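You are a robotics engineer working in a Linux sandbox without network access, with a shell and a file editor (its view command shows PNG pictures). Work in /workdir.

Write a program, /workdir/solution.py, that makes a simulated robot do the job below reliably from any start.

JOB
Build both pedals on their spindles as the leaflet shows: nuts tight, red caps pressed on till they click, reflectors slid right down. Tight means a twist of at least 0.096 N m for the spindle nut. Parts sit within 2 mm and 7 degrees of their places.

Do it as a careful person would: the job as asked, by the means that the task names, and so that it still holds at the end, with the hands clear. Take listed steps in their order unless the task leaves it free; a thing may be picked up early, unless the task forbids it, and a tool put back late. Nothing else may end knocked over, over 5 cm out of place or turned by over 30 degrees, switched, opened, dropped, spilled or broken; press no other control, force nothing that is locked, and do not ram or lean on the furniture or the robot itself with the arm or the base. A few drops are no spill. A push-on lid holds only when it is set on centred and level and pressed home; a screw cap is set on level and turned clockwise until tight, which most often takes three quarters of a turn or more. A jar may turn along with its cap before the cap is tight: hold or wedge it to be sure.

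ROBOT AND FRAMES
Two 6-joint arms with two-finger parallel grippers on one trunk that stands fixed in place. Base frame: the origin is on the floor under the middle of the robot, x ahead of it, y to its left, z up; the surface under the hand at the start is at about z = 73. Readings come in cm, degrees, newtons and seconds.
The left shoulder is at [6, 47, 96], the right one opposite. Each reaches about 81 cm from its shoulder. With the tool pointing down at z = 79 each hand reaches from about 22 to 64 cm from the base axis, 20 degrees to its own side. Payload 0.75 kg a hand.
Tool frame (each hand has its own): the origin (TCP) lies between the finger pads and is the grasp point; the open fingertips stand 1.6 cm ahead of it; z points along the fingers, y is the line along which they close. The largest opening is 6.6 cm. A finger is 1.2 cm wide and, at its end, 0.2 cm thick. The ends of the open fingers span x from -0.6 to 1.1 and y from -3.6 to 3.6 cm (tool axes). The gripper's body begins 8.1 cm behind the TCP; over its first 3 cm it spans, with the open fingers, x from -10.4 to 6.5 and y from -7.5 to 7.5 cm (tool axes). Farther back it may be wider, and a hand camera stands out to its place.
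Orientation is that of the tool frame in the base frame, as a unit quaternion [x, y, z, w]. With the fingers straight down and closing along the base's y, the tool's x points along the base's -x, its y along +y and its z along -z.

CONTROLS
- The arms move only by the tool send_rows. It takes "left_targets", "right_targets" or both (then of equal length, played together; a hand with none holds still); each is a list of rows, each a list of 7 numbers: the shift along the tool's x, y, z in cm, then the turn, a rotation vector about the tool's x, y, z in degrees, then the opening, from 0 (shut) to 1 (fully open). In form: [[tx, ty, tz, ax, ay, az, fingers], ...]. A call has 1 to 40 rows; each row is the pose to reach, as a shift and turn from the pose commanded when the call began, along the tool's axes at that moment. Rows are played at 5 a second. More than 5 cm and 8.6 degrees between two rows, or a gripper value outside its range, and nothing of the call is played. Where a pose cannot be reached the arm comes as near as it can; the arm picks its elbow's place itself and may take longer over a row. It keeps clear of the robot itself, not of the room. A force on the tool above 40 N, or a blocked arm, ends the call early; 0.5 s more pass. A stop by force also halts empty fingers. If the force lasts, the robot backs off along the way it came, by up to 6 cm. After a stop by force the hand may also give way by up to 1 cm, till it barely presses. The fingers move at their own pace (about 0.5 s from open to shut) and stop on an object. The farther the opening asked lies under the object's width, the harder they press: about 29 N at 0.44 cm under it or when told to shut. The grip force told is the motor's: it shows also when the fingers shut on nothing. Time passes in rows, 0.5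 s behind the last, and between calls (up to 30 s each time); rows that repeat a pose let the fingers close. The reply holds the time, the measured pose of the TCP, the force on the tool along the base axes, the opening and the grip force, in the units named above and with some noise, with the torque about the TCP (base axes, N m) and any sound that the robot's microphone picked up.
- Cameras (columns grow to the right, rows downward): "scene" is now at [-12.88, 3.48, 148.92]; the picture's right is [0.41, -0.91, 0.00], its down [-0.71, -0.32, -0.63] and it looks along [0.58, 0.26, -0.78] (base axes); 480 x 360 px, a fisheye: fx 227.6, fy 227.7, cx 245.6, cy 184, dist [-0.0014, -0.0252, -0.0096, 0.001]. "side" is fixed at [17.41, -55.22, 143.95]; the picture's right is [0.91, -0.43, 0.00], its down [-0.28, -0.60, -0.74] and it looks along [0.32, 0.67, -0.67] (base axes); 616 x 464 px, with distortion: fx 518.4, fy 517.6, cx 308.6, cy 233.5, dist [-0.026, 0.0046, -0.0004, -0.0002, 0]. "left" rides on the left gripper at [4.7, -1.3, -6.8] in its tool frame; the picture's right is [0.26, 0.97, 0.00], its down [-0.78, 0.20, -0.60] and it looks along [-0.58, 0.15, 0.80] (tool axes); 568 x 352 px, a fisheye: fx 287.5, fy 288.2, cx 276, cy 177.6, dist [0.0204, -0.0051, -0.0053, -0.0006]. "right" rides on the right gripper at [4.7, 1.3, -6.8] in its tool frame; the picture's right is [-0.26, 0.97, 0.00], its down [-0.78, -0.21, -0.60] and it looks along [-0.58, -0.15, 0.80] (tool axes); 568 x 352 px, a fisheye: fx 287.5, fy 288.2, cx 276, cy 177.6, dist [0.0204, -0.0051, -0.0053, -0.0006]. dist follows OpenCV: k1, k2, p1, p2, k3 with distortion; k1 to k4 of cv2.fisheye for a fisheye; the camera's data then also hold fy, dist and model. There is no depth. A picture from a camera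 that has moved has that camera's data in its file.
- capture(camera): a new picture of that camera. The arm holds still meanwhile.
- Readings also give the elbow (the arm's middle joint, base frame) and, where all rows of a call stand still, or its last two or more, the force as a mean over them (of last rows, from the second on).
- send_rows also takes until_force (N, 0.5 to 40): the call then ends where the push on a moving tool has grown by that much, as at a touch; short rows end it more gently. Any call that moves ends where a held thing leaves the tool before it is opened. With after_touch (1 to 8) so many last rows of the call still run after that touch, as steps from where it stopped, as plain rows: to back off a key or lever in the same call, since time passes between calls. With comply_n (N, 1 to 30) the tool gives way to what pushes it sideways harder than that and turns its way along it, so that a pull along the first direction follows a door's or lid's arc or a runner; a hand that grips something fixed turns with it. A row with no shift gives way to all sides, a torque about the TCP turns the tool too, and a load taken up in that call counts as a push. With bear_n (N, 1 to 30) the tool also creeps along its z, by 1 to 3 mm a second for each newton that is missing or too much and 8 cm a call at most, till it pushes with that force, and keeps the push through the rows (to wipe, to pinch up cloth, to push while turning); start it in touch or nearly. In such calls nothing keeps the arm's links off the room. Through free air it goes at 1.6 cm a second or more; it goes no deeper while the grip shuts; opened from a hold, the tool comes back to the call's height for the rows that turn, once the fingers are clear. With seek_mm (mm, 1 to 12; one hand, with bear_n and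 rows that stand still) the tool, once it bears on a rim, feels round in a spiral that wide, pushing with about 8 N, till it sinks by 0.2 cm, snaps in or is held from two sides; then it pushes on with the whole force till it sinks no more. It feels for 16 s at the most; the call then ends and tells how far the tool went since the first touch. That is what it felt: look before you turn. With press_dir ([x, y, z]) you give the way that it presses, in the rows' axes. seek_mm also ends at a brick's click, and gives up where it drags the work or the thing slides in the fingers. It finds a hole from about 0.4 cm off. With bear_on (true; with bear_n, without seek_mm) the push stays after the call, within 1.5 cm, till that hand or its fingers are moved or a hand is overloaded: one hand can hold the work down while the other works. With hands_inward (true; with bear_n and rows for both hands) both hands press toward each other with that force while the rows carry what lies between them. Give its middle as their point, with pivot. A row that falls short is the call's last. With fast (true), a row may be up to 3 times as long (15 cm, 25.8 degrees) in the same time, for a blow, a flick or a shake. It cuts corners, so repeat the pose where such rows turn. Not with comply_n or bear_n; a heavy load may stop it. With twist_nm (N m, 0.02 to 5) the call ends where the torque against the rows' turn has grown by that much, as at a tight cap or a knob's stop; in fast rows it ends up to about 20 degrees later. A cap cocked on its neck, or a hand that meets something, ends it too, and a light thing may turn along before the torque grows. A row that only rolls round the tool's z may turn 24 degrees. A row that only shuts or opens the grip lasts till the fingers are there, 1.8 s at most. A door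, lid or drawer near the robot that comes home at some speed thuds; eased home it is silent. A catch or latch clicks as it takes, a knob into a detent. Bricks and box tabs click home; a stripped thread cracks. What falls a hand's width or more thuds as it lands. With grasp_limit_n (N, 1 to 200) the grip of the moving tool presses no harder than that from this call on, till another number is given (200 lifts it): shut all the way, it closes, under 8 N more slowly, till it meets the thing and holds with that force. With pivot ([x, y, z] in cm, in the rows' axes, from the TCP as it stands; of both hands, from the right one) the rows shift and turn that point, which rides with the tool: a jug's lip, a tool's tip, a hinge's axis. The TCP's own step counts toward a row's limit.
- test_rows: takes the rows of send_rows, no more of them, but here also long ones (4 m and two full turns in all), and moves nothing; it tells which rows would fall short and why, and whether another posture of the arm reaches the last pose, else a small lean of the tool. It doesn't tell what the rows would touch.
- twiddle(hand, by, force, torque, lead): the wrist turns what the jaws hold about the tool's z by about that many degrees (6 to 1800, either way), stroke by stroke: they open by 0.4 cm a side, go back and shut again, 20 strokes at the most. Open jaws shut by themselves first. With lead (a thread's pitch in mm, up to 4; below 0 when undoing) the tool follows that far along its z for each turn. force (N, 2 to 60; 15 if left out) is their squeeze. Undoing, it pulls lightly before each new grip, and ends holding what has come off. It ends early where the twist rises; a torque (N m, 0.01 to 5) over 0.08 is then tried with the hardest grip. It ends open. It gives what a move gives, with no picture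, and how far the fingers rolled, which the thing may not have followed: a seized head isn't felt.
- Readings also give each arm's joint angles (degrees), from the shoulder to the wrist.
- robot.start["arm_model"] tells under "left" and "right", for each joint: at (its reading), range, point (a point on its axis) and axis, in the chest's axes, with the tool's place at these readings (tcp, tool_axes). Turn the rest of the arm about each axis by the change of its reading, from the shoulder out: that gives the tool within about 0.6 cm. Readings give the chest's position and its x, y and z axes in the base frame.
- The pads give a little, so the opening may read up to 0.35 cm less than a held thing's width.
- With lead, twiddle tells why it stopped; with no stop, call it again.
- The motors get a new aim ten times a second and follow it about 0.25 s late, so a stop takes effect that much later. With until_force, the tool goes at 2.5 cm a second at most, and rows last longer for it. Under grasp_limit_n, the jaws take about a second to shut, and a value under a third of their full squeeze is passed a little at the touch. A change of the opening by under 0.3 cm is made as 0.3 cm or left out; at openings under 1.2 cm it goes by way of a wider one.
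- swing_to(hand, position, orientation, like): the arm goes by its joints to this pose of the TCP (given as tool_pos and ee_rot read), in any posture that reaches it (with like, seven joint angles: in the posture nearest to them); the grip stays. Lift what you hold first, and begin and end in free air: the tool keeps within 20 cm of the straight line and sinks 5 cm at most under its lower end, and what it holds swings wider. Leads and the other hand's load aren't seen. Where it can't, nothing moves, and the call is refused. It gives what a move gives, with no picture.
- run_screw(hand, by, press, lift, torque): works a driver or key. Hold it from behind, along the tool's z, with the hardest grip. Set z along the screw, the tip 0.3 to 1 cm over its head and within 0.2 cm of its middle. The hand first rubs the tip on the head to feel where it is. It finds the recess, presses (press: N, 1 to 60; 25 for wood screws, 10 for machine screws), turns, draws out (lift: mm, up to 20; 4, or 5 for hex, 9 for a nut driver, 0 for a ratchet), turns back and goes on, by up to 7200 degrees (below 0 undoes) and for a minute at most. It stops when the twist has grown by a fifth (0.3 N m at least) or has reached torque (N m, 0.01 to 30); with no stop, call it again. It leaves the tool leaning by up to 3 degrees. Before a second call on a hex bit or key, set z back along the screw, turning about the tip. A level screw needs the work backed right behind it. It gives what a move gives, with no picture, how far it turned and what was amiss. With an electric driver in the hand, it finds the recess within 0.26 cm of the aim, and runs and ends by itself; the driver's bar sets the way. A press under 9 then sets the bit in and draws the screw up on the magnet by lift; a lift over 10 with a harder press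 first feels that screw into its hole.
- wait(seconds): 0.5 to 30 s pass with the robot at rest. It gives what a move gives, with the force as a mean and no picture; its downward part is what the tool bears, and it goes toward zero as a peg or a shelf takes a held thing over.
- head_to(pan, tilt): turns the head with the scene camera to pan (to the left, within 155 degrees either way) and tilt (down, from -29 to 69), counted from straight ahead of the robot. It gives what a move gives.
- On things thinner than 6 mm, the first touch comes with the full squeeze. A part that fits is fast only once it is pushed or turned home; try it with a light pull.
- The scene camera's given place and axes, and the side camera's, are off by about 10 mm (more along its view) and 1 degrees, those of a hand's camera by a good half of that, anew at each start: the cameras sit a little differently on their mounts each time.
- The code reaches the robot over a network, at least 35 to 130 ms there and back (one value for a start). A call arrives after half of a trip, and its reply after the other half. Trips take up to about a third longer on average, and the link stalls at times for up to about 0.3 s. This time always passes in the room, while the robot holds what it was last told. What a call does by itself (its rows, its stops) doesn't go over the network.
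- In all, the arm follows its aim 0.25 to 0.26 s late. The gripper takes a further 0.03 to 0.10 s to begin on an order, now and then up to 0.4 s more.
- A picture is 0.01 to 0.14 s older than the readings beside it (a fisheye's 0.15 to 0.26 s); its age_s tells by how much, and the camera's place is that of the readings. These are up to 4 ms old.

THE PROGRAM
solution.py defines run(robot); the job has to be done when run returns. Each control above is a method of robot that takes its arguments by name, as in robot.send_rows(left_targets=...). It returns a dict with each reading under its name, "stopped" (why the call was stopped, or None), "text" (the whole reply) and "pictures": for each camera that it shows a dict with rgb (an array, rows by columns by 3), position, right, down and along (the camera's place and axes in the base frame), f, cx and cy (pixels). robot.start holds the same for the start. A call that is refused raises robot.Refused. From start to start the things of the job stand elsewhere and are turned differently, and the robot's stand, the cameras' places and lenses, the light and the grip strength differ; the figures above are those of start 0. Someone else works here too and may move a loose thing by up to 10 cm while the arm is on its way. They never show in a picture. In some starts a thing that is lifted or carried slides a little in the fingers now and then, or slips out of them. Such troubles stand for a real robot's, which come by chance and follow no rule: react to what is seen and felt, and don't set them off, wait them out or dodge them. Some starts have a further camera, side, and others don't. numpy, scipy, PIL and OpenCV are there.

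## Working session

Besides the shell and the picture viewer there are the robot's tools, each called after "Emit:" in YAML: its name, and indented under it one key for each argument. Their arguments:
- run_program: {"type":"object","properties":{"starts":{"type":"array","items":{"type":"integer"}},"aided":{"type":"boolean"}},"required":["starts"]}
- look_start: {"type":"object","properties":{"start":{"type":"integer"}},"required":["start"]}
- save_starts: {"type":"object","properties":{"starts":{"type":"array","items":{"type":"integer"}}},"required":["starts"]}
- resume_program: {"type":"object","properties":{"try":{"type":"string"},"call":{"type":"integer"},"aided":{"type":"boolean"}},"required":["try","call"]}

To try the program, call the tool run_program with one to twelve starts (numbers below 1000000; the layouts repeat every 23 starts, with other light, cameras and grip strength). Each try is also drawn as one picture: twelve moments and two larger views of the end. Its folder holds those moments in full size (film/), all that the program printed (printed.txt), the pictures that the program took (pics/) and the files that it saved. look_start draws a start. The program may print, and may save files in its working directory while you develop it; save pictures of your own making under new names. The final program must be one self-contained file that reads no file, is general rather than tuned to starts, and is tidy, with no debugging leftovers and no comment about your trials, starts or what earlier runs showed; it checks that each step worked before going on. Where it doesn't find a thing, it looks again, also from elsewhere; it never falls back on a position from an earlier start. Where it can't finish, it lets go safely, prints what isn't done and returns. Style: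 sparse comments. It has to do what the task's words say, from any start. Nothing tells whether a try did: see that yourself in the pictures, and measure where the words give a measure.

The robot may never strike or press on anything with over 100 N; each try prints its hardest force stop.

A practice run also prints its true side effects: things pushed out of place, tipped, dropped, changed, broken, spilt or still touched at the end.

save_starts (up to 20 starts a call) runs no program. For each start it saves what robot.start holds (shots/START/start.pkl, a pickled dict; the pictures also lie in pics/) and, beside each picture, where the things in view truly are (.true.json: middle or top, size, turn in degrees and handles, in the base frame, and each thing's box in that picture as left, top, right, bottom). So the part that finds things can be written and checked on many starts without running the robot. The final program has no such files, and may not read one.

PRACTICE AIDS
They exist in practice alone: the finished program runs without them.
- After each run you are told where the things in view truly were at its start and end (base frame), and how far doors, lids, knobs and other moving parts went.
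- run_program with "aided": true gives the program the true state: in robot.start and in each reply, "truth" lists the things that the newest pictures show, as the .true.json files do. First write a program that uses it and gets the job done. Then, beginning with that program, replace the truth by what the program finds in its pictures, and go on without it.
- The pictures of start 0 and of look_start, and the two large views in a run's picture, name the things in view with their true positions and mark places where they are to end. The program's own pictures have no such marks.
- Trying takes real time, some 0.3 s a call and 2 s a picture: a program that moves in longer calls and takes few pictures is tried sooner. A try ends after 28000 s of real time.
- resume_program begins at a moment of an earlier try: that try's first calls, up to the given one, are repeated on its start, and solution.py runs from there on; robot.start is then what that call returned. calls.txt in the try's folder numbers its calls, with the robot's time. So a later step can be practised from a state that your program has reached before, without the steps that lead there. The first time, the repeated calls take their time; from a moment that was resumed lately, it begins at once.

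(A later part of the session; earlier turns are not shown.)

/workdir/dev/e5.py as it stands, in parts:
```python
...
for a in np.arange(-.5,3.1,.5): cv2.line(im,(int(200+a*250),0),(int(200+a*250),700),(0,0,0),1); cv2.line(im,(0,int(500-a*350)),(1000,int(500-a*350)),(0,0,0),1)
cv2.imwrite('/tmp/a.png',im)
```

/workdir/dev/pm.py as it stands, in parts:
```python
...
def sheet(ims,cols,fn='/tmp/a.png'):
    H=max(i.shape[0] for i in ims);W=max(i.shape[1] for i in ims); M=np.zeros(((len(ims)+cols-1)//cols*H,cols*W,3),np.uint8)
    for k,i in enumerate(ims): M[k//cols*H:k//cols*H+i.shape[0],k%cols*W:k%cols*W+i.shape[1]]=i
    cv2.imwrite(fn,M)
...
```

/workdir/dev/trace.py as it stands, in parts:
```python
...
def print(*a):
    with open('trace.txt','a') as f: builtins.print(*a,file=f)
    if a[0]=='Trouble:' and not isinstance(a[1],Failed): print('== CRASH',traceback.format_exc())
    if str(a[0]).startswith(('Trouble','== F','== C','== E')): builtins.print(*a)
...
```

View /workdir/runs/053_start104/film.png

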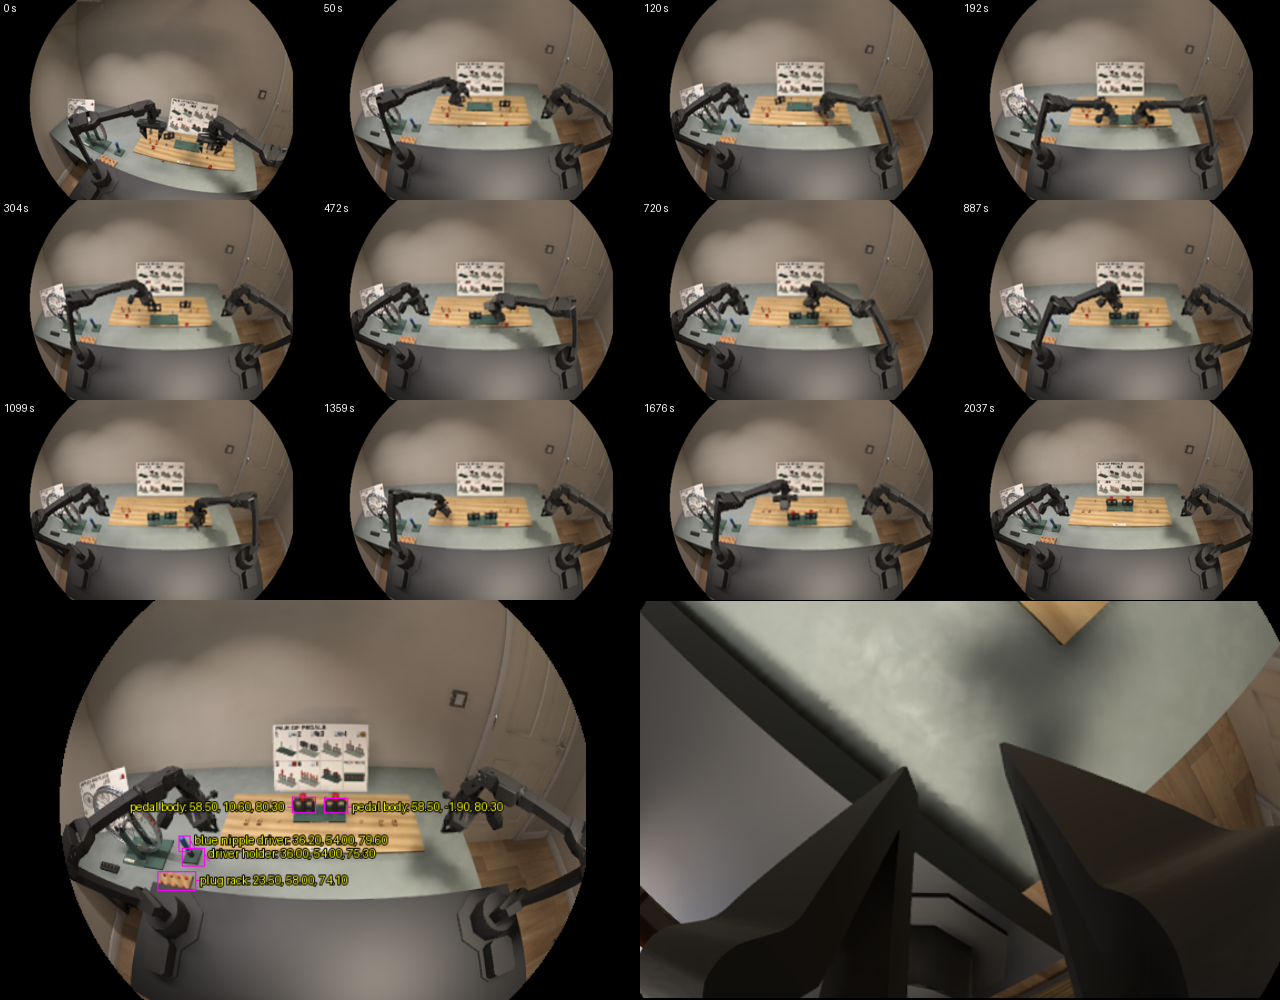

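```bash
cd /workdir; ls runs/053_start104 | head; grep -n -i "left the tool\|stopped" runs/053_start104/calls.txt | cut -c1-220 | head -40; sed -n 1,5p runs/053_start104/calls.txt | cut -c1-250; cat dev/r.py | head -30
```

```text
calls.txt
film
film.png
pics
printed.txt
solution.py
1 0.8 s swing_to
2 5.2 s send_rows
3 6.0 s swing_to
4 10.4 s send_rows
5 11.7 s head_to
# r.py TRY a b [hand] -> readings
import sys,pickle,numpy as np
sys.path.insert(0,'/workdir/dev')

np.set_printoptions(precision=2,suppress=True,linewidth=200)
looks,replies,start=pickle.load(open(f'/workdir/runs/{sys.argv[1]}/log.pkl','rb'))
for n,name,r in replies:
    if int(sys.argv[2])<=n<=int(sys.argv[3]) and 'time' in r:
        print(n,name[:5],r['time'],*[f"| {h[0]} {r[h+'_tool_pos']} F{r[h+'_force']} w{r[h+'_width']} g{r[h+'_grip_force']}"+(f" q{r[h+'_joint angles']}" if len(sys.argv)>5 else '') for h in ('left','right') if len(sys.argv)<5 or h[0] in sys.argv[4]])
```

```bash
cd /workdir; ls runs/053_start104/pics | grep png | wc -l; ls runs/053_start104/pics | grep png | head -5; awk '{print $1,$2,$4}' runs/053_start104/calls.txt | awk '$2>760 && $2<1090' | grep -v send_rows | tr '\n' ';' | cut -c1-3000
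```

```text
186
000_left.png
000_right.png
000_scene.png
000_side.png
008_scene.png
522 760.3 swing_to;523 760.4 capture;525 768.0 swing_to;526 768.1 capture;529 774.8 swing_to;530 774.9 capture;532 779.9 swing_to;534 780.7 capture;537 782.8 capture;547 797.9 capture;556 809.5 capture;560 819.1 swing_to;561 819.1 capture;565 822.8 capture;575 834.2 capture;584 843.1 capture;588 851.8 swing_to;590 852.7 capture;593 854.7 capture;615 901.8 swing_to;617 902.7 capture;631 946.1 swing_to;632 946.2 capture;642 971.1 swing_to;651 985.2 swing_to;656 991.4 swing_to;657 991.5 capture;664 1003.6 swing_to;667 1007.5 swing_to;674 1020.0 swing_to;675 1020.0 capture;678 1022.0 capture;689 1042.3 swing_to;696 1050.3 swing_to;703 1060.8 swing_to;704 1060.8 capture;707 1063.2 capture;719 1077.7 swing_to;724 1083.1 capture;
```

```bash
cd /workdir; sed -n 631,704p runs/053_start104/calls.txt | tr '\n' ';'; cat > dev/sheet.py <<'E'
# sheet.py TRY a b -> /tmp/a.png contact sheet of hand pictures between calls a and b
import sys,glob,os,cv2,numpy as np
fs=[f for f in glob.glob(f'/workdir/runs/{sys.argv[1]}/pics/*.png') if int(sys.argv[2])<=int(os.path.basename(f).split('_')[0])<=int(sys.argv[3])]
fs.sort(key=lambda f:int(os.path.basename(f).split('_')[0]))
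cols=int(sys.argv[4]) if len(sys.argv)>4 else 3
ims=[]
for f in fs:
    im=cv2.resize(cv2.imread(f),(1500//cols,930//cols),interpolation=cv2.INTER_AREA); cv2.putText(im,os.path.basename(f),(4,16),0,0.55,(0,255,255),1); ims.append(im)
while len(ims)%cols: ims.append(ims[0]*0)
cv2.imwrite('/tmp/a.png',np.vstack([np.hstack(ims[i:i+cols]) for i in range(0,len(ims),cols)]))
E
python dev/sheet.py 053_start104 590 708
```

```text
631 946.1 s swing_to;632 946.2 s capture;633 948.4 s send_rows;634 950.1 s send_rows;635 951.5 s send_rows;636 958.9 s send_rows;637 960.1 s send_rows;638 963.9 s send_rows;639 965.5 s send_rows;640 966.6 s send_rows;641 970.3 s send_rows;642 971.1 s swing_to;643 972.5 s send_rows;644 973.6 s send_rows;645 974.8 s send_rows;646 976.0 s send_rows;647 977.2 s send_rows;648 979.2 s send_rows;649 980.4 s send_rows;650 984.5 s send_rows;651 985.2 s swing_to;652 986.4 s send_rows;653 987.6 s send_rows;654 988.8 s send_rows;655 990.6 s send_rows;656 991.4 s swing_to;657 991.5 s capture;658 994.3 s send_rows;659 997.1 s send_rows;660 998.9 s send_rows;661 1000.6 s send_rows;662 1001.8 s send_rows;663 1002.8 s send_rows;664 1003.6 s swing_to;665 1004.8 s send_rows;666 1006.7 s send_rows;667 1007.5 s swing_to;668 1008.8 s send_rows;669 1010.0 s send_rows;670 1011.4 s send_rows;671 1013.0 s send_rows;672 1018.2 s send_rows;673 1019.2 s send_rows;674 1020.0 s swing_to;675 1020.0 s capture;676 1021.1 s send_rows;677 1021.9 s send_rows;678 1022.0 s capture;679 1024.3 s send_rows;680 1027.2 s send_rows;681 1028.8 s send_rows;682 1030.6 s send_rows;683 1032.4 s send_rows;684 1034.0 s send_rows;685 1035.7 s send_rows;686 1037.9 s send_rows;687 1039.1 s send_rows;688 1041.5 s send_rows;689 1042.3 s swing_to;690 1043.4 s send_rows;691 1044.6 s send_rows;692 1045.8 s send_rows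;693 1047.0 s send_rows;694 1048.2 s send_rows;695 1049.5 s send_rows;696 1050.3 s swing_to;697 1051.7 s send_rows;698 1052.9 s send_rows;699 1054.2 s send_rows;700 1055.7 s send_rows;701 1059.2 s send_rows;702 1060.0 s send_rows;703 1060.8 s swing_to;704 1060.8 s capture;
```

View /tmp/a.png

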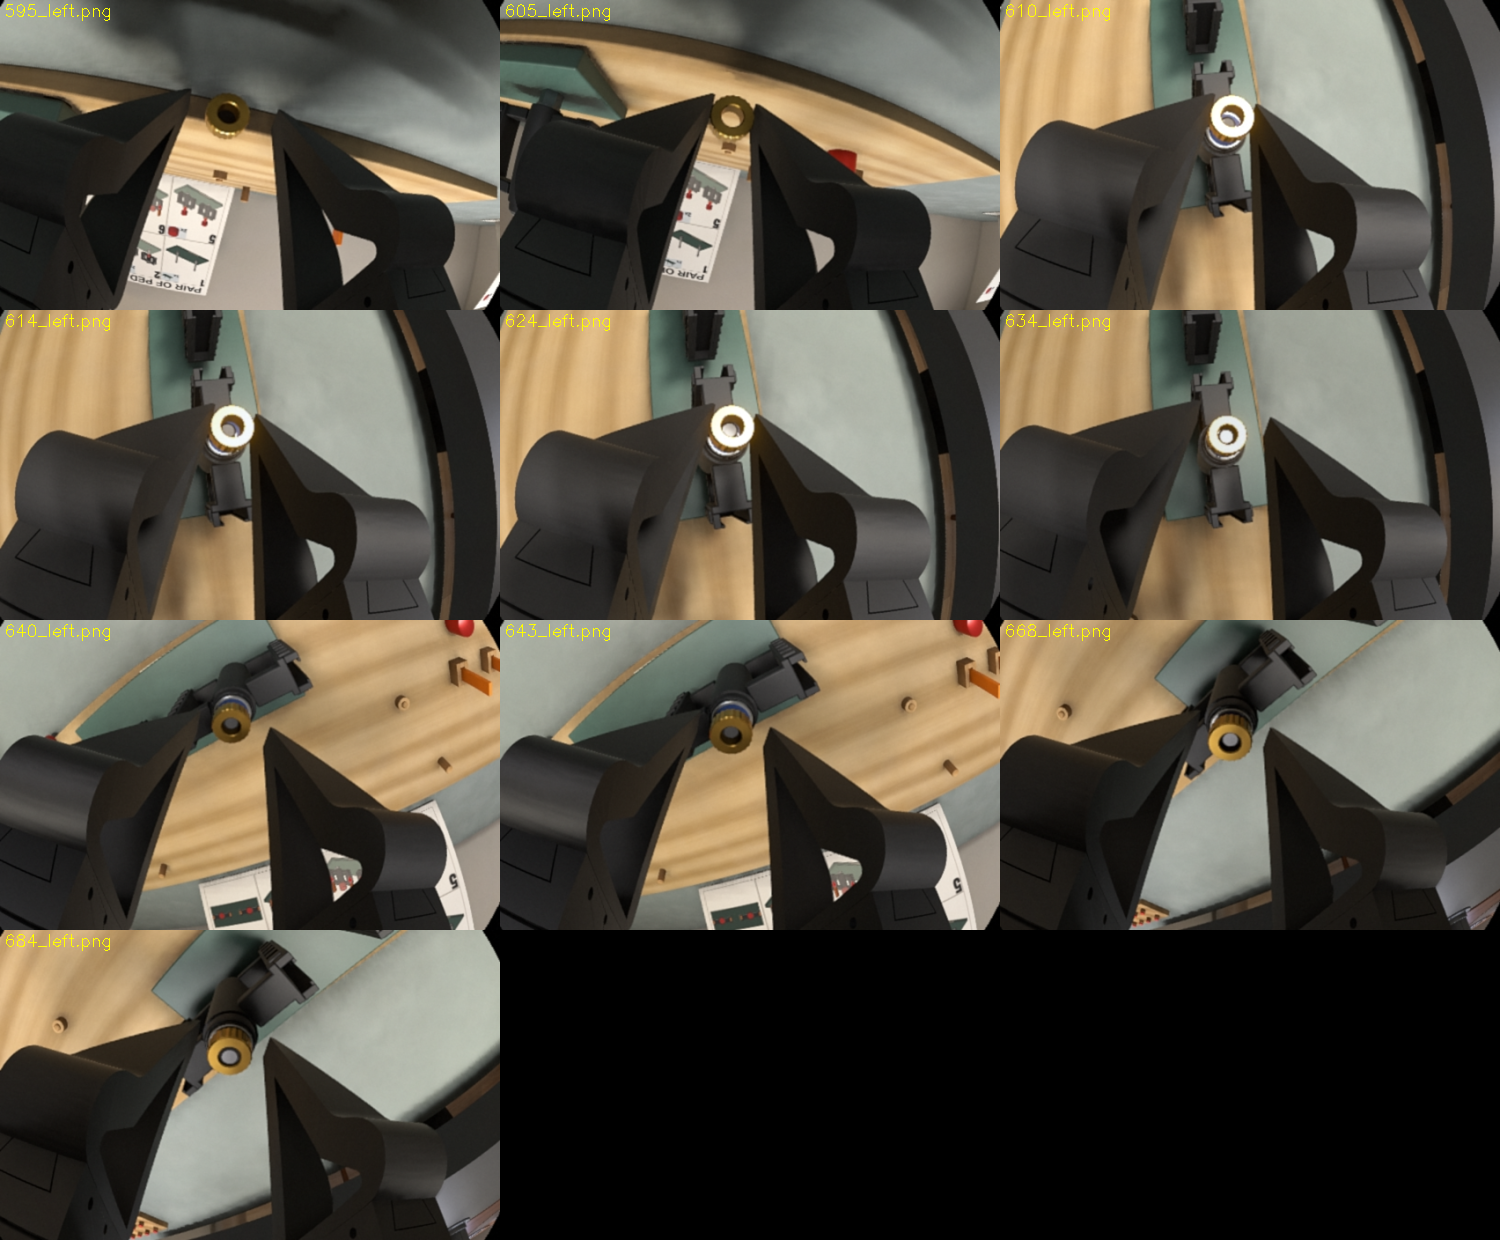

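Emit:
run_program:
  starts: [106,107,108,109,110,111,112,113,114]

```text
start 106: the program ran to its end; ended at 2006 s after 1374 calls; force stops 0; side effects: none; picture: runs/054_start106/film.png
truly, at the start (base frame, cm): pedal body middle [60.4, 16.3, 77.7], turned 101.0 degrees; amber reflector middle [54.5, 19.0, 77.0], turned -90.0 degrees; amber reflector middle [54.5, 24.5, 77.0], turned -90.0 degrees; pedal body middle [55.2, -26.4, 77.7], turned -174.0 degrees; pedal bearing middle [55.5, -22.0, 75.3], turned -90.0 degrees; amber reflector middle [54.5, -30.0, 77.0], turned -90.0 degrees; amber reflector middle [54.5, -35.5, 77.0], turned -90.0 degrees; spindle nut middle [48.6, 11.1, 74.6], turned -7.0 degrees; dust cap middle [36.5, 14.1, 74.1], turned 97.0 degrees; spindle nut middle [42.6, -21.5, 74.6], turned -100.0 degrees; dust cap middle [38.4, -24.8, 74.1], turned -9.0 degrees; pedal parts board middle [56.5, -5.5, 74.7], turned -90.0 degrees; pedal holder middle [58.5, -5.5, 79.6], turned -90.0 degrees; blue nipple driver middle [36.2, 44.0, 79.6], turned -90.0 degrees; rim plug middle [25.3, 42.6, 75.2], turned -90.0 degrees; driver holder middle [36.0, 44.0, 75.3], turned -90.0 degrees
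truly, at the end (base frame, cm): pedal body middle [58.7, 0.8, 80.3], turned 89.0 degrees; amber reflector middle [58.7, 4.7, 80.3], turned -91.0 degrees; amber reflector middle [58.6, -3.1, 80.3], turned -91.0 degrees; pedal body middle [58.4, -11.6, 80.3], turned -92.0 degrees; pedal bearing middle [58.4, -11.6, 83.7], turned -36.0 degrees; amber reflector middle [58.3, -15.5, 80.3], turned -92.0 degrees; amber reflector middle [58.5, -7.7, 80.3], turned 88.0 degrees; spindle nut middle [58.7, 0.8, 84.4], turned -8.0 degrees; dust cap middle [58.7, 0.8, 84.3], turned -11.0 degrees; spindle nut middle [58.4, -11.6, 84.4], turned 111.0 degrees; dust cap middle [58.4, -11.6, 84.3], turned -137.0 degrees; blue nipple driver middle [36.2, 44.0, 79.6], turned -90.0 degrees; rim plug middle [25.3, 42.6, 75.2], turned -90.0 degrees; rim plug middle [21.7, 42.6, 75.2], turned -90.0 degrees; rim plug middle [25.3, 46.2, 75.2], turned -90.0 degrees; driver holder middle [36.0, 44.0, 75.3], turned -90.0 degrees
Trouble: a nut does not lie as it seemed to
Both pedals are built.

start 107: the program ran to its end; ended at 1841 s after 1261 calls; force stops 0; side effects: none; picture: runs/054_start107/film.png
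truly, at the start (base frame, cm): pedal body middle [62.5, 12.7, 77.7], turned 21.0 degrees; pedal bearing middle [55.5, 11.0, 75.3], turned -90.0 degrees; amber reflector middle [54.5, 19.0, 77.0], turned -90.0 degrees; amber reflector middle [54.5, 24.5, 77.0], turned -90.0 degrees; pedal body middle [63.2, -24.3, 77.7], turned 87.0 degrees; pedal bearing middle [55.5, -22.0, 75.3], turned -90.0 degrees; amber reflector middle [54.5, -30.0, 77.0], turned -90.0 degrees; amber reflector middle [54.5, -35.5, 77.0], turned -90.0 degrees; spindle nut middle [47.6, 1.0, 74.6], turned -59.0 degrees; dust cap middle [36.5, 16.5, 74.1], turned -105.0 degrees; spindle nut middle [44.7, -21.4, 74.6], turned -11.0 degrees; dust cap middle [38.1, -26.8, 74.1], turned -45.0 degrees; blue nipple driver middle [36.2, 44.0, 79.6], turned -90.0 degrees; driver holder middle [36.0, 44.0, 75.3], turned -90.0 degrees; rim plug middle [25.3, 42.6, 75.2], turned -90.0 degrees; rim plug middle [21.7, 42.6, 75.2], turned -90.0 degrees
truly, at the end (base frame, cm): pedal body middle [58.6, 0.9, 80.3], turned 87.0 degrees; pedal bearing middle [58.5, 0.9, 83.7], turned -58.0 degrees; amber reflector middle [58.8, 4.7, 80.3], turned -93.0 degrees; amber reflector middle [58.3, -3.0, 80.3], turned -93.0 degrees; pedal body middle [58.3, -11.6, 80.3], turned 88.0 degrees; pedal bearing middle [58.3, -11.5, 83.7], turned -88.0 degrees; amber reflector middle [58.2, -15.4, 80.3], turned -92.0 degrees; amber reflector middle [58.4, -7.6, 80.3], turned 88.0 degrees; spindle nut middle [58.6, 0.9, 84.4], turned -88.0 degrees; dust cap middle [58.6, 0.9, 84.3], turned 122.0 degrees; spindle nut middle [58.3, -11.5, 84.4], turned 169.0 degrees; dust cap middle [58.3, -11.6, 84.3], turned 145.0 degrees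; blue nipple driver middle [36.2, 44.0, 79.6], turned -90.0 degrees; driver holder middle [36.0, 44.0, 75.3], turned -90.0 degrees; plug rack middle [23.5, 48.0, 74.1], turned -90.0 degrees; front wheel middle [35.5, 69.5, 93.0], turned -90.0 degrees
Both pedals are built.

start 108: the program ran to its end; ended at 1848 s after 1243 calls; force stops 0; side effects: none; picture: runs/054_start108/film.png
truly, at the start (base frame, cm): pedal body middle [69.4, 16.6, 77.7], turned -72.0 degrees; pedal bearing middle [55.5, 21.0, 75.3], turned -90.0 degrees; amber reflector middle [54.5, 29.0, 77.0], turned -90.0 degrees; amber reflector middle [54.5, 34.5, 77.0], turned -90.0 degrees; pedal body middle [65.5, -12.4, 77.7], turned -2.0 degrees; pedal bearing middle [55.5, -12.0, 75.3], turned -90.0 degrees; amber reflector middle [54.5, -20.0, 77.0], turned -90.0 degrees; amber reflector middle [54.5, -25.5, 77.0], turned -90.0 degrees; spindle nut middle [35.4, 20.4, 73.4], turned 58.0 degrees; dust cap middle [41.9, 23.7, 75.3], turned 140.0 degrees; spindle nut middle [34.9, -6.2, 73.4], turned -101.0 degrees; dust cap middle [46.5, -20.0, 75.3], turned -90.0 degrees; blue nipple driver middle [36.2, 54.0, 79.6], turned -90.0 degrees; pedal holder middle [58.5, 4.5, 79.6], turned -90.0 degrees; pedal parts board middle [56.5, 4.5, 74.7], turned -90.0 degrees; rim plug middle [25.3, 52.6, 75.2], turned -90.0 degrees
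truly, at the end (base frame, cm): pedal body middle [58.4, 10.5, 80.3], turned -90.0 degrees; pedal bearing middle [58.4, 10.5, 83.7], turned -151.0 degrees; amber reflector middle [58.4, 14.4, 80.3], turned -90.0 degrees; amber reflector middle [58.3, 6.6, 80.3], turned -90.0 degrees; pedal body middle [58.4, -1.8, 80.3], turned 90.0 degrees; pedal bearing middle [58.4, -1.9, 83.7], turned -79.0 degrees; amber reflector middle [58.4, -5.7, 80.3], turned -90.0 degrees; amber reflector middle [58.3, 2.1, 80.3], turned -90.0 degrees; spindle nut middle [58.4, 10.5, 84.4], turned -148.0 degrees; dust cap middle [58.4, 10.5, 84.3], turned -71.0 degrees; spindle nut middle [58.4, -1.9, 84.4], turned -99.0 degrees; dust cap middle [58.4, -1.8, 84.3], turned -78.0 degrees; blue nipple driver middle [36.2, 54.0, 79.6], turned -90.0 degrees; driver holder middle [36.0, 54.0, 75.3], turned -90.0 degrees; plug rack middle [23.5, 58.0, 74.1], turned -90.0 degrees
Both pedals are built.

start 109: the program ran to its end; ended at 1924 s after 1355 calls; force stops 2, the hardest at 40 N; side effects: none; picture: runs/054_start109/film.png
truly, at the start (base frame, cm): pedal body middle [63.2, 8.8, 77.7], turned 1.0 degrees; pedal bearing middle [55.5, 11.0, 75.3], turned -90.0 degrees; amber reflector middle [54.5, 19.0, 77.0], turned -90.0 degrees; amber reflector middle [54.5, 24.5, 77.0], turned -90.0 degrees; pedal body middle [62.9, -23.3, 77.7], turned 29.0 degrees; pedal bearing middle [55.5, -22.0, 75.3], turned -90.0 degrees; amber reflector middle [54.5, -30.0, 77.0], turned -90.0 degrees; amber reflector middle [54.5, -35.5, 77.0], turned -90.0 degrees; spindle nut middle [48.3, 5.9, 74.6], turned -109.0 degrees; dust cap middle [36.4, 8.9, 74.1], turned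 -70.0 degrees; spindle nut middle [31.2, -22.5, 73.4], turned 37.0 degrees; dust cap middle [42.2, -28.4, 75.3], turned -80.0 degrees; blue nipple driver middle [36.2, 44.0, 79.6], turned -90.0 degrees; driver holder middle [36.0, 44.0, 75.3], turned -90.0 degrees; rim plug middle [25.3, 42.6, 75.2], turned -90.0 degrees; rim plug middle [21.7, 42.6, 75.2], turned -90.0 degrees
truly, at the end (base frame, cm): pedal body middle [58.4, 0.8, 80.3], turned -91.0 degrees; pedal bearing middle [58.4, 0.8, 83.7], turned -102.0 degrees; amber reflector middle [58.5, 4.7, 80.3], turned -91.0 degrees; amber reflector middle [58.3, -3.1, 80.3], turned -91.0 degrees; pedal body middle [58.3, -11.6, 80.3], turned 89.0 degrees; pedal bearing middle [58.3, -11.6, 83.7], turned -71.0 degrees; amber reflector middle [58.2, -15.5, 80.3], turned -91.0 degrees; amber reflector middle [58.3, -7.7, 80.3], turned -91.0 degrees; spindle nut middle [58.4, 0.8, 84.4], turned -108.0 degrees; dust cap middle [58.4, 0.8, 84.3], turned 130.0 degrees; spindle nut middle [58.3, -11.6, 84.4], turned -98.0 degrees; dust cap middle [58.3, -11.6, 84.3], turned 151.0 degrees; blue nipple driver middle [36.2, 44.0, 79.6], turned -90.0 degrees; driver holder middle [36.0, 44.0, 75.3], turned -90.0 degrees; plug rack middle [23.5, 48.0, 74.1], turned -90.0 degrees; front wheel middle [35.5, 69.5, 93.0], turned -90.0 degrees
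Trouble: a bearing does not go home
Both pedals are built.

start 110: the program ran to its end; ended at 2105 s after 1370 calls; force stops 0; side effects: none; picture: runs/054_start110/film.png
truly, at the start (base frame, cm): pedal body middle [64.4, 22.7, 77.7], turned 98.0 degrees; pedal bearing middle [55.5, 21.0, 75.3], turned -90.0 degrees; amber reflector middle [54.5, 29.0, 77.0], turned -90.0 degrees; amber reflector middle [54.5, 34.5, 77.0], turned -90.0 degrees; pedal body middle [69.9, 7.9, 77.7], turned -76.0 degrees; pedal bearing middle [55.5, -12.0, 75.3], turned -90.0 degrees; amber reflector middle [54.5, -20.0, 77.0], turned -90.0 degrees; amber reflector middle [54.5, -25.5, 77.0], turned -90.0 degrees; spindle nut middle [36.4, 15.3, 73.4], turned -110.0 degrees; dust cap middle [43.1, 27.1, 75.3], turned -169.0 degrees; spindle nut middle [46.4, -15.4, 74.6], turned 113.0 degrees; dust cap middle [39.5, -17.6, 74.1], turned 146.0 degrees; blue nipple driver middle [36.2, 54.0, 79.6], turned -90.0 degrees; driver holder middle [36.0, 54.0, 75.3], turned -90.0 degrees; rim plug middle [25.3, 52.6, 75.2], turned -90.0 degrees; rim plug middle [21.7, 52.6, 75.2], turned -90.0 degrees
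truly, at the end (base frame, cm): pedal body middle [58.4, 10.6, 80.3], turned 91.0 degrees; pedal bearing middle [58.4, 10.6, 83.7], turned -140.0 degrees; amber reflector middle [58.3, 14.5, 80.3], turned -89.0 degrees; amber reflector middle [58.5, 6.7, 80.3], turned -89.0 degrees; pedal body middle [58.5, -1.8, 80.3], turned -91.0 degrees; pedal bearing middle [58.5, -1.8, 83.7], turned -120.0 degrees; amber reflector middle [58.4, -5.7, 80.3], turned -91.0 degrees; amber reflector middle [58.6, 2.1, 80.3], turned -91.0 degrees; spindle nut middle [58.4, 10.6, 84.4], turned 79.0 degrees; dust cap middle [58.4, 10.6, 84.3], turned 5.0 degrees; spindle nut middle [58.5, -1.8, 84.4], turned 69.0 degrees; dust cap middle [58.5, -1.8, 84.3], turned -14.0 degrees; blue nipple driver middle [36.2, 54.0, 79.6], turned -90.0 degrees; driver holder middle [36.0, 54.0, 75.3], turned -90.0 degrees; plug rack middle [23.5, 58.0, 74.1], turned -90.0 degrees; rim plug middle [25.3, 59.8, 75.2], turned -90.0 degrees
Trouble: a place is out of reach
Trouble: the grip on a reflector is not right
Both pedals are built.

start 111: the program ran to its end; ended at 86 s after 98 calls; force stops 0; side effects: none; picture: runs/054_start111/film.png
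truly, at the start (base frame, cm): pedal body middle [68.6, 23.2, 77.7], turned -113.0 degrees; pedal bearing middle [55.5, 21.0, 75.3], turned -90.0 degrees; amber reflector middle [54.5, 29.0, 77.0], turned -90.0 degrees; amber reflector middle [54.5, 34.5, 77.0], turned -90.0 degrees; pedal body middle [62.8, -17.7, 77.7], turned -19.0 degrees; pedal bearing middle [55.5, -12.0, 75.3], turned -90.0 degrees; amber reflector middle [54.5, -20.0, 77.0], turned -90.0 degrees; amber reflector middle [54.5, -25.5, 77.0], turned -90.0 degrees; spindle nut middle [35.7, 25.7, 73.4], turned -98.0 degrees; dust cap middle [35.8, 23.2, 74.1], turned -92.0 degrees; spindle nut middle [39.8, -13.5, 73.4], turned 139.0 degrees; dust cap middle [45.5, -18.2, 75.3], turned 76.0 degrees; pedal holder middle [58.5, 4.5, 79.6], turned -90.0 degrees; pedal parts board middle [56.5, 4.5, 74.7], turned -90.0 degrees; blue nipple driver middle [36.2, 54.0, 79.6], turned -90.0 degrees; rim plug middle [25.3, 52.6, 75.2], turned -90.0 degrees
truly, at the end (base frame, cm): pedal body middle [68.6, 23.2, 77.7], turned -113.0 degrees; pedal bearing middle [55.5, 21.0, 75.3], turned -90.0 degrees; amber reflector middle [54.5, 29.0, 77.0], turned -90.0 degrees; amber reflector middle [54.5, 34.5, 77.0], turned -90.0 degrees; pedal body middle [62.8, -17.7, 77.7], turned -19.0 degrees; pedal bearing middle [55.5, -12.0, 75.3], turned -90.0 degrees; amber reflector middle [54.5, -20.0, 77.0], turned -90.0 degrees; amber reflector middle [54.5, -25.5, 77.0], turned -90.0 degrees; spindle nut middle [35.7, 25.7, 73.4], turned -98.0 degrees; dust cap middle [35.8, 23.2, 74.1], turned -92.0 degrees; spindle nut middle [39.8, -13.5, 73.4], turned 139.0 degrees; dust cap middle [45.5, -18.2, 75.3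], turned 76.0 degrees; blue nipple driver middle [36.2, 54.0, 79.6], turned -90.0 degrees; rim plug middle [25.3, 52.6, 75.2], turned -90.0 degrees; rim plug middle [21.7, 52.6, 75.2], turned -90.0 degrees; driver holder middle [36.0, 54.0, 75.3], turned -90.0 degrees
Trouble: the board is nowhere to be seen
Trouble: the board is nowhere to be seen
Trouble: the board is nowhere to be seen
Trouble: the board is nowhere to be seen
Trouble: the board is nowhere to be seen
Trouble: the board is nowhere to be seen
Trouble: the board is nowhere to be seen
Not done: finding the board, finding the parts, drawing the holder near, the left body, the right body, the left bearing, the right bearing, the left nut, the right nut, the left cap, the right cap, the left inner reflector, the left outer reflector, the right inner reflector, the right outer reflector

start 112: the program ran to its end; ended at 1774 s after 1237 calls; force stops 0; side effects: none; picture: runs/054_start112/film.png
truly, at the start (base frame, cm): pedal body middle [68.8, 17.3, 77.7], turned -88.0 degrees; pedal bearing middle [55.5, 21.0, 75.3], turned -90.0 degrees; amber reflector middle [54.5, 29.0, 77.0], turned -90.0 degrees; amber reflector middle [54.5, 34.5, 77.0], turned -90.0 degrees; pedal body middle [67.3, -11.8, 77.7], turned -96.0 degrees; pedal bearing middle [55.5, -12.0, 75.3], turned -90.0 degrees; amber reflector middle [54.5, -20.0, 77.0], turned -90.0 degrees; amber reflector middle [54.5, -25.5, 77.0], turned -90.0 degrees; spindle nut middle [40.2, 22.5, 73.9], turned -146.0 degrees; dust cap middle [44.5, 24.4, 75.3], turned 79.0 degrees; spindle nut middle [31.5, -7.3, 73.4], turned -35.0 degrees; dust cap middle [45.5, -18.4, 75.3], turned 127.0 degrees; blue nipple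 driver middle [36.2, 54.0, 79.6], turned -90.0 degrees; rim plug middle [25.3, 52.6, 75.2], turned -90.0 degrees; driver holder middle [36.0, 54.0, 75.3], turned -90.0 degrees; rim plug middle [21.7, 52.6, 75.2], turned -90.0 degrees
truly, at the end (base frame, cm): pedal body middle [58.4, 10.5, 80.3], turned -91.0 degrees; pedal bearing middle [58.4, 10.5, 83.7], turned -110.0 degrees; amber reflector middle [58.4, 14.4, 80.3], turned -91.0 degrees; amber reflector middle [58.3, 6.5, 80.3], turned -91.0 degrees; pedal body middle [58.5, -1.9, 80.3], turned -90.0 degrees; pedal bearing middle [58.4, -1.9, 83.7], turned -119.0 degrees; amber reflector middle [58.4, -5.8, 80.3], turned -90.0 degrees; amber reflector middle [58.5, 2.0, 80.3], turned -90.0 degrees; spindle nut middle [58.4, 10.5, 84.4], turned 48.0 degrees; dust cap middle [58.4, 10.5, 84.3], turned -101.0 degrees; spindle nut middle [58.5, -1.9, 84.4], turned 112.0 degrees; dust cap middle [58.5, -1.9, 84.3], turned -4.0 degrees; blue nipple driver middle [36.2, 54.0, 79.6], turned -90.0 degrees; rim plug middle [25.3, 52.6, 75.2], turned -90.0 degrees; rim plug middle [21.7, 52.6, 75.2], turned -90.0 degrees; driver holder middle [36.0, 54.0, 75.3], turned -90.0 degrees
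Both pedals are built.

start 113: the program ran to its end; ended at 1936 s after 1371 calls; force stops 0; side effects: none; picture: runs/054_start113/film.png
truly, at the start (base frame, cm): pedal body middle [65.5, 10.5, 77.7], turned -147.0 degrees; pedal bearing middle [55.5, 11.0, 75.3], turned -90.0 degrees; amber reflector middle [54.5, 19.0, 77.0], turned -90.0 degrees; amber reflector middle [54.5, 24.5, 77.0], turned -90.0 degrees; pedal body middle [62.3, -27.4, 77.7], turned -67.0 degrees; pedal bearing middle [55.5, -22.0, 75.3], turned -90.0 degrees; amber reflector middle [54.5, -30.0, 77.0], turned -90.0 degrees; amber reflector middle [54.5, -35.5, 77.0], turned -90.0 degrees; spindle nut middle [48.5, 4.9, 74.6], turned 19.0 degrees; dust cap middle [42.2, 9.1, 75.3], turned -104.0 degrees; spindle nut middle [48.6, -21.8, 74.6], turned -69.0 degrees; dust cap middle [44.7, -29.4, 75.3], turned -30.0 degrees; pedal holder middle [58.5, -5.5, 79.6], turned -90.0 degrees; pedal parts board middle [56.5, -5.5, 74.7], turned -90.0 degrees; blue nipple driver middle [36.2, 44.0, 79.6], turned -90.0 degrees
truly, at the end (base frame, cm): pedal body middle [58.6, 0.8, 80.3], turned -90.0 degrees; pedal bearing middle [58.7, 0.8, 83.7], turned -102.0 degrees; amber reflector middle [58.6, 4.7, 80.3], turned -90.0 degrees; amber reflector middle [58.6, -3.2, 80.3], turned -90.0 degrees; pedal body middle [58.5, -11.6, 80.3], turned 90.0 degrees; pedal bearing middle [58.5, -11.6, 83.7], turned -72.0 degrees; amber reflector middle [58.5, -15.5, 80.3], turned -90.0 degrees; amber reflector middle [58.5, -7.7, 80.3], turned -90.0 degrees; spindle nut middle [58.7, 0.8, 84.4], turned 32.0 degrees; dust cap middle [58.6, 0.8, 84.3], turned -14.0 degrees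; spindle nut middle [58.5, -11.6, 84.4], turned 72.0 degrees; dust cap middle [58.5, -11.6, 84.3], turned 150.0 degrees; blue nipple driver middle [36.2, 44.0, 79.6], turned -90.0 degrees; rim plug middle [25.3, 42.6, 75.2], turned -90.0 degrees; rim plug middle [21.7, 42.6, 75.2], turned -90.0 degrees; rim plug middle [25.3, 46.2, 75.2], turned -90.0 degrees
Both pedals are built.

start 114: the program ran to its end; ended at 1885 s after 1318 calls; force stops 0; side effects: none; picture: runs/054_start114/film.png
truly, at the start (base frame, cm): pedal body middle [67.8, 20.3, 77.7], turned -40.0 degrees; pedal bearing middle [55.5, 21.0, 75.3], turned -90.0 degrees; amber reflector middle [54.5, 29.0, 77.0], turned -90.0 degrees; amber reflector middle [54.5, 34.5, 77.0], turned -90.0 degrees; pedal body middle [63.3, -13.6, 77.7], turned -18.0 degrees; pedal bearing middle [55.5, -12.0, 75.3], turned -90.0 degrees; amber reflector middle [54.5, -20.0, 77.0], turned -90.0 degrees; amber reflector middle [54.5, -25.5, 77.0], turned -90.0 degrees; spindle nut middle [40.2, 14.8, 73.9], turned -88.0 degrees; dust cap middle [49.2, 27.3, 75.3], turned 59.0 degrees; spindle nut middle [48.6, -12.7, 74.6], turned 141.0 degrees; dust cap middle [35.9, -18.1, 74.1], turned 163.0 degrees; blue nipple driver middle [36.2, 54.0, 79.6], turned -90.0 degrees; pedal holder middle [58.5, 4.5, 79.6], turned -90.0 degrees; pedal parts board middle [56.5, 4.5, 74.7], turned -90.0 degrees; rim plug middle [25.3, 52.6, 75.2], turned -90.0 degrees
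truly, at the end (base frame, cm): pedal body middle [58.3, 10.6, 80.3], turned -90.0 degrees; pedal bearing middle [58.3, 10.7, 83.7], turned -68.0 degrees; amber reflector middle [58.3, 14.5, 80.3], turned -89.0 degrees; amber reflector middle [58.3, 6.7, 80.3], turned -90.0 degrees; pedal body middle [58.6, -1.7, 80.3], turned -88.0 degrees; pedal bearing middle [58.6, -1.8, 83.7], turned -78.0 degrees; amber reflector middle [58.7, -5.6, 80.3], turned -88.0 degrees; amber reflector middle [58.5, 2.2, 80.3], turned -88.0 degrees; spindle nut middle [58.3, 10.6, 84.4], turned 5.0 degrees; dust cap middle [58.3, 10.6, 84.3], turned -121.0 degrees; spindle nut middle [58.6, -1.8, 84.4], turned 103.0 degrees; dust cap middle [58.6, -1.7, 84.3], turned 110.0 degrees; blue nipple driver middle [36.2, 54.0, 79.6], turned -90.0 degrees; rim plug middle [25.3, 52.6, 75.2], turned -90.0 degrees; driver holder middle [36.0, 54.0, 75.3], turned -90.0 degrees; plug rack middle [23.5, 58.0, 74.1], turned -90.0 degrees
Both pedals are built.
```

```bash
cd /workdir; ls runs/054_start111/pics | grep png | head -12; python - <<'E'
import cv2,numpy as np,glob
fs=sorted(glob.glob('/workdir/runs/054_start111/pics/*_scene.png'))[:5]
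ims=[cv2.imread(f) for f in fs]
print([i.shape for i in ims])
ims.append(cv2.imread('/workdir/runs/054_start110/pics/008_scene.png'))
ims=[cv2.resize(i,(600,450)) for i in ims]
cv2.imwrite('/tmp/a.png',np.vstack([np.hstack(ims[:3]),np.hstack(ims[3:6])]))
E
```

```text
000_left.png
000_right.png
000_scene.png
000_side.png
008_scene.png
010_scene.png
012_scene.png
014_scene.png
023_scene.png
025_scene.png
027_scene.png
029_scene.png
[(360, 480, 3), (360, 480, 3), (360, 480, 3), (360, 480, 3), (360, 480, 3)]
```

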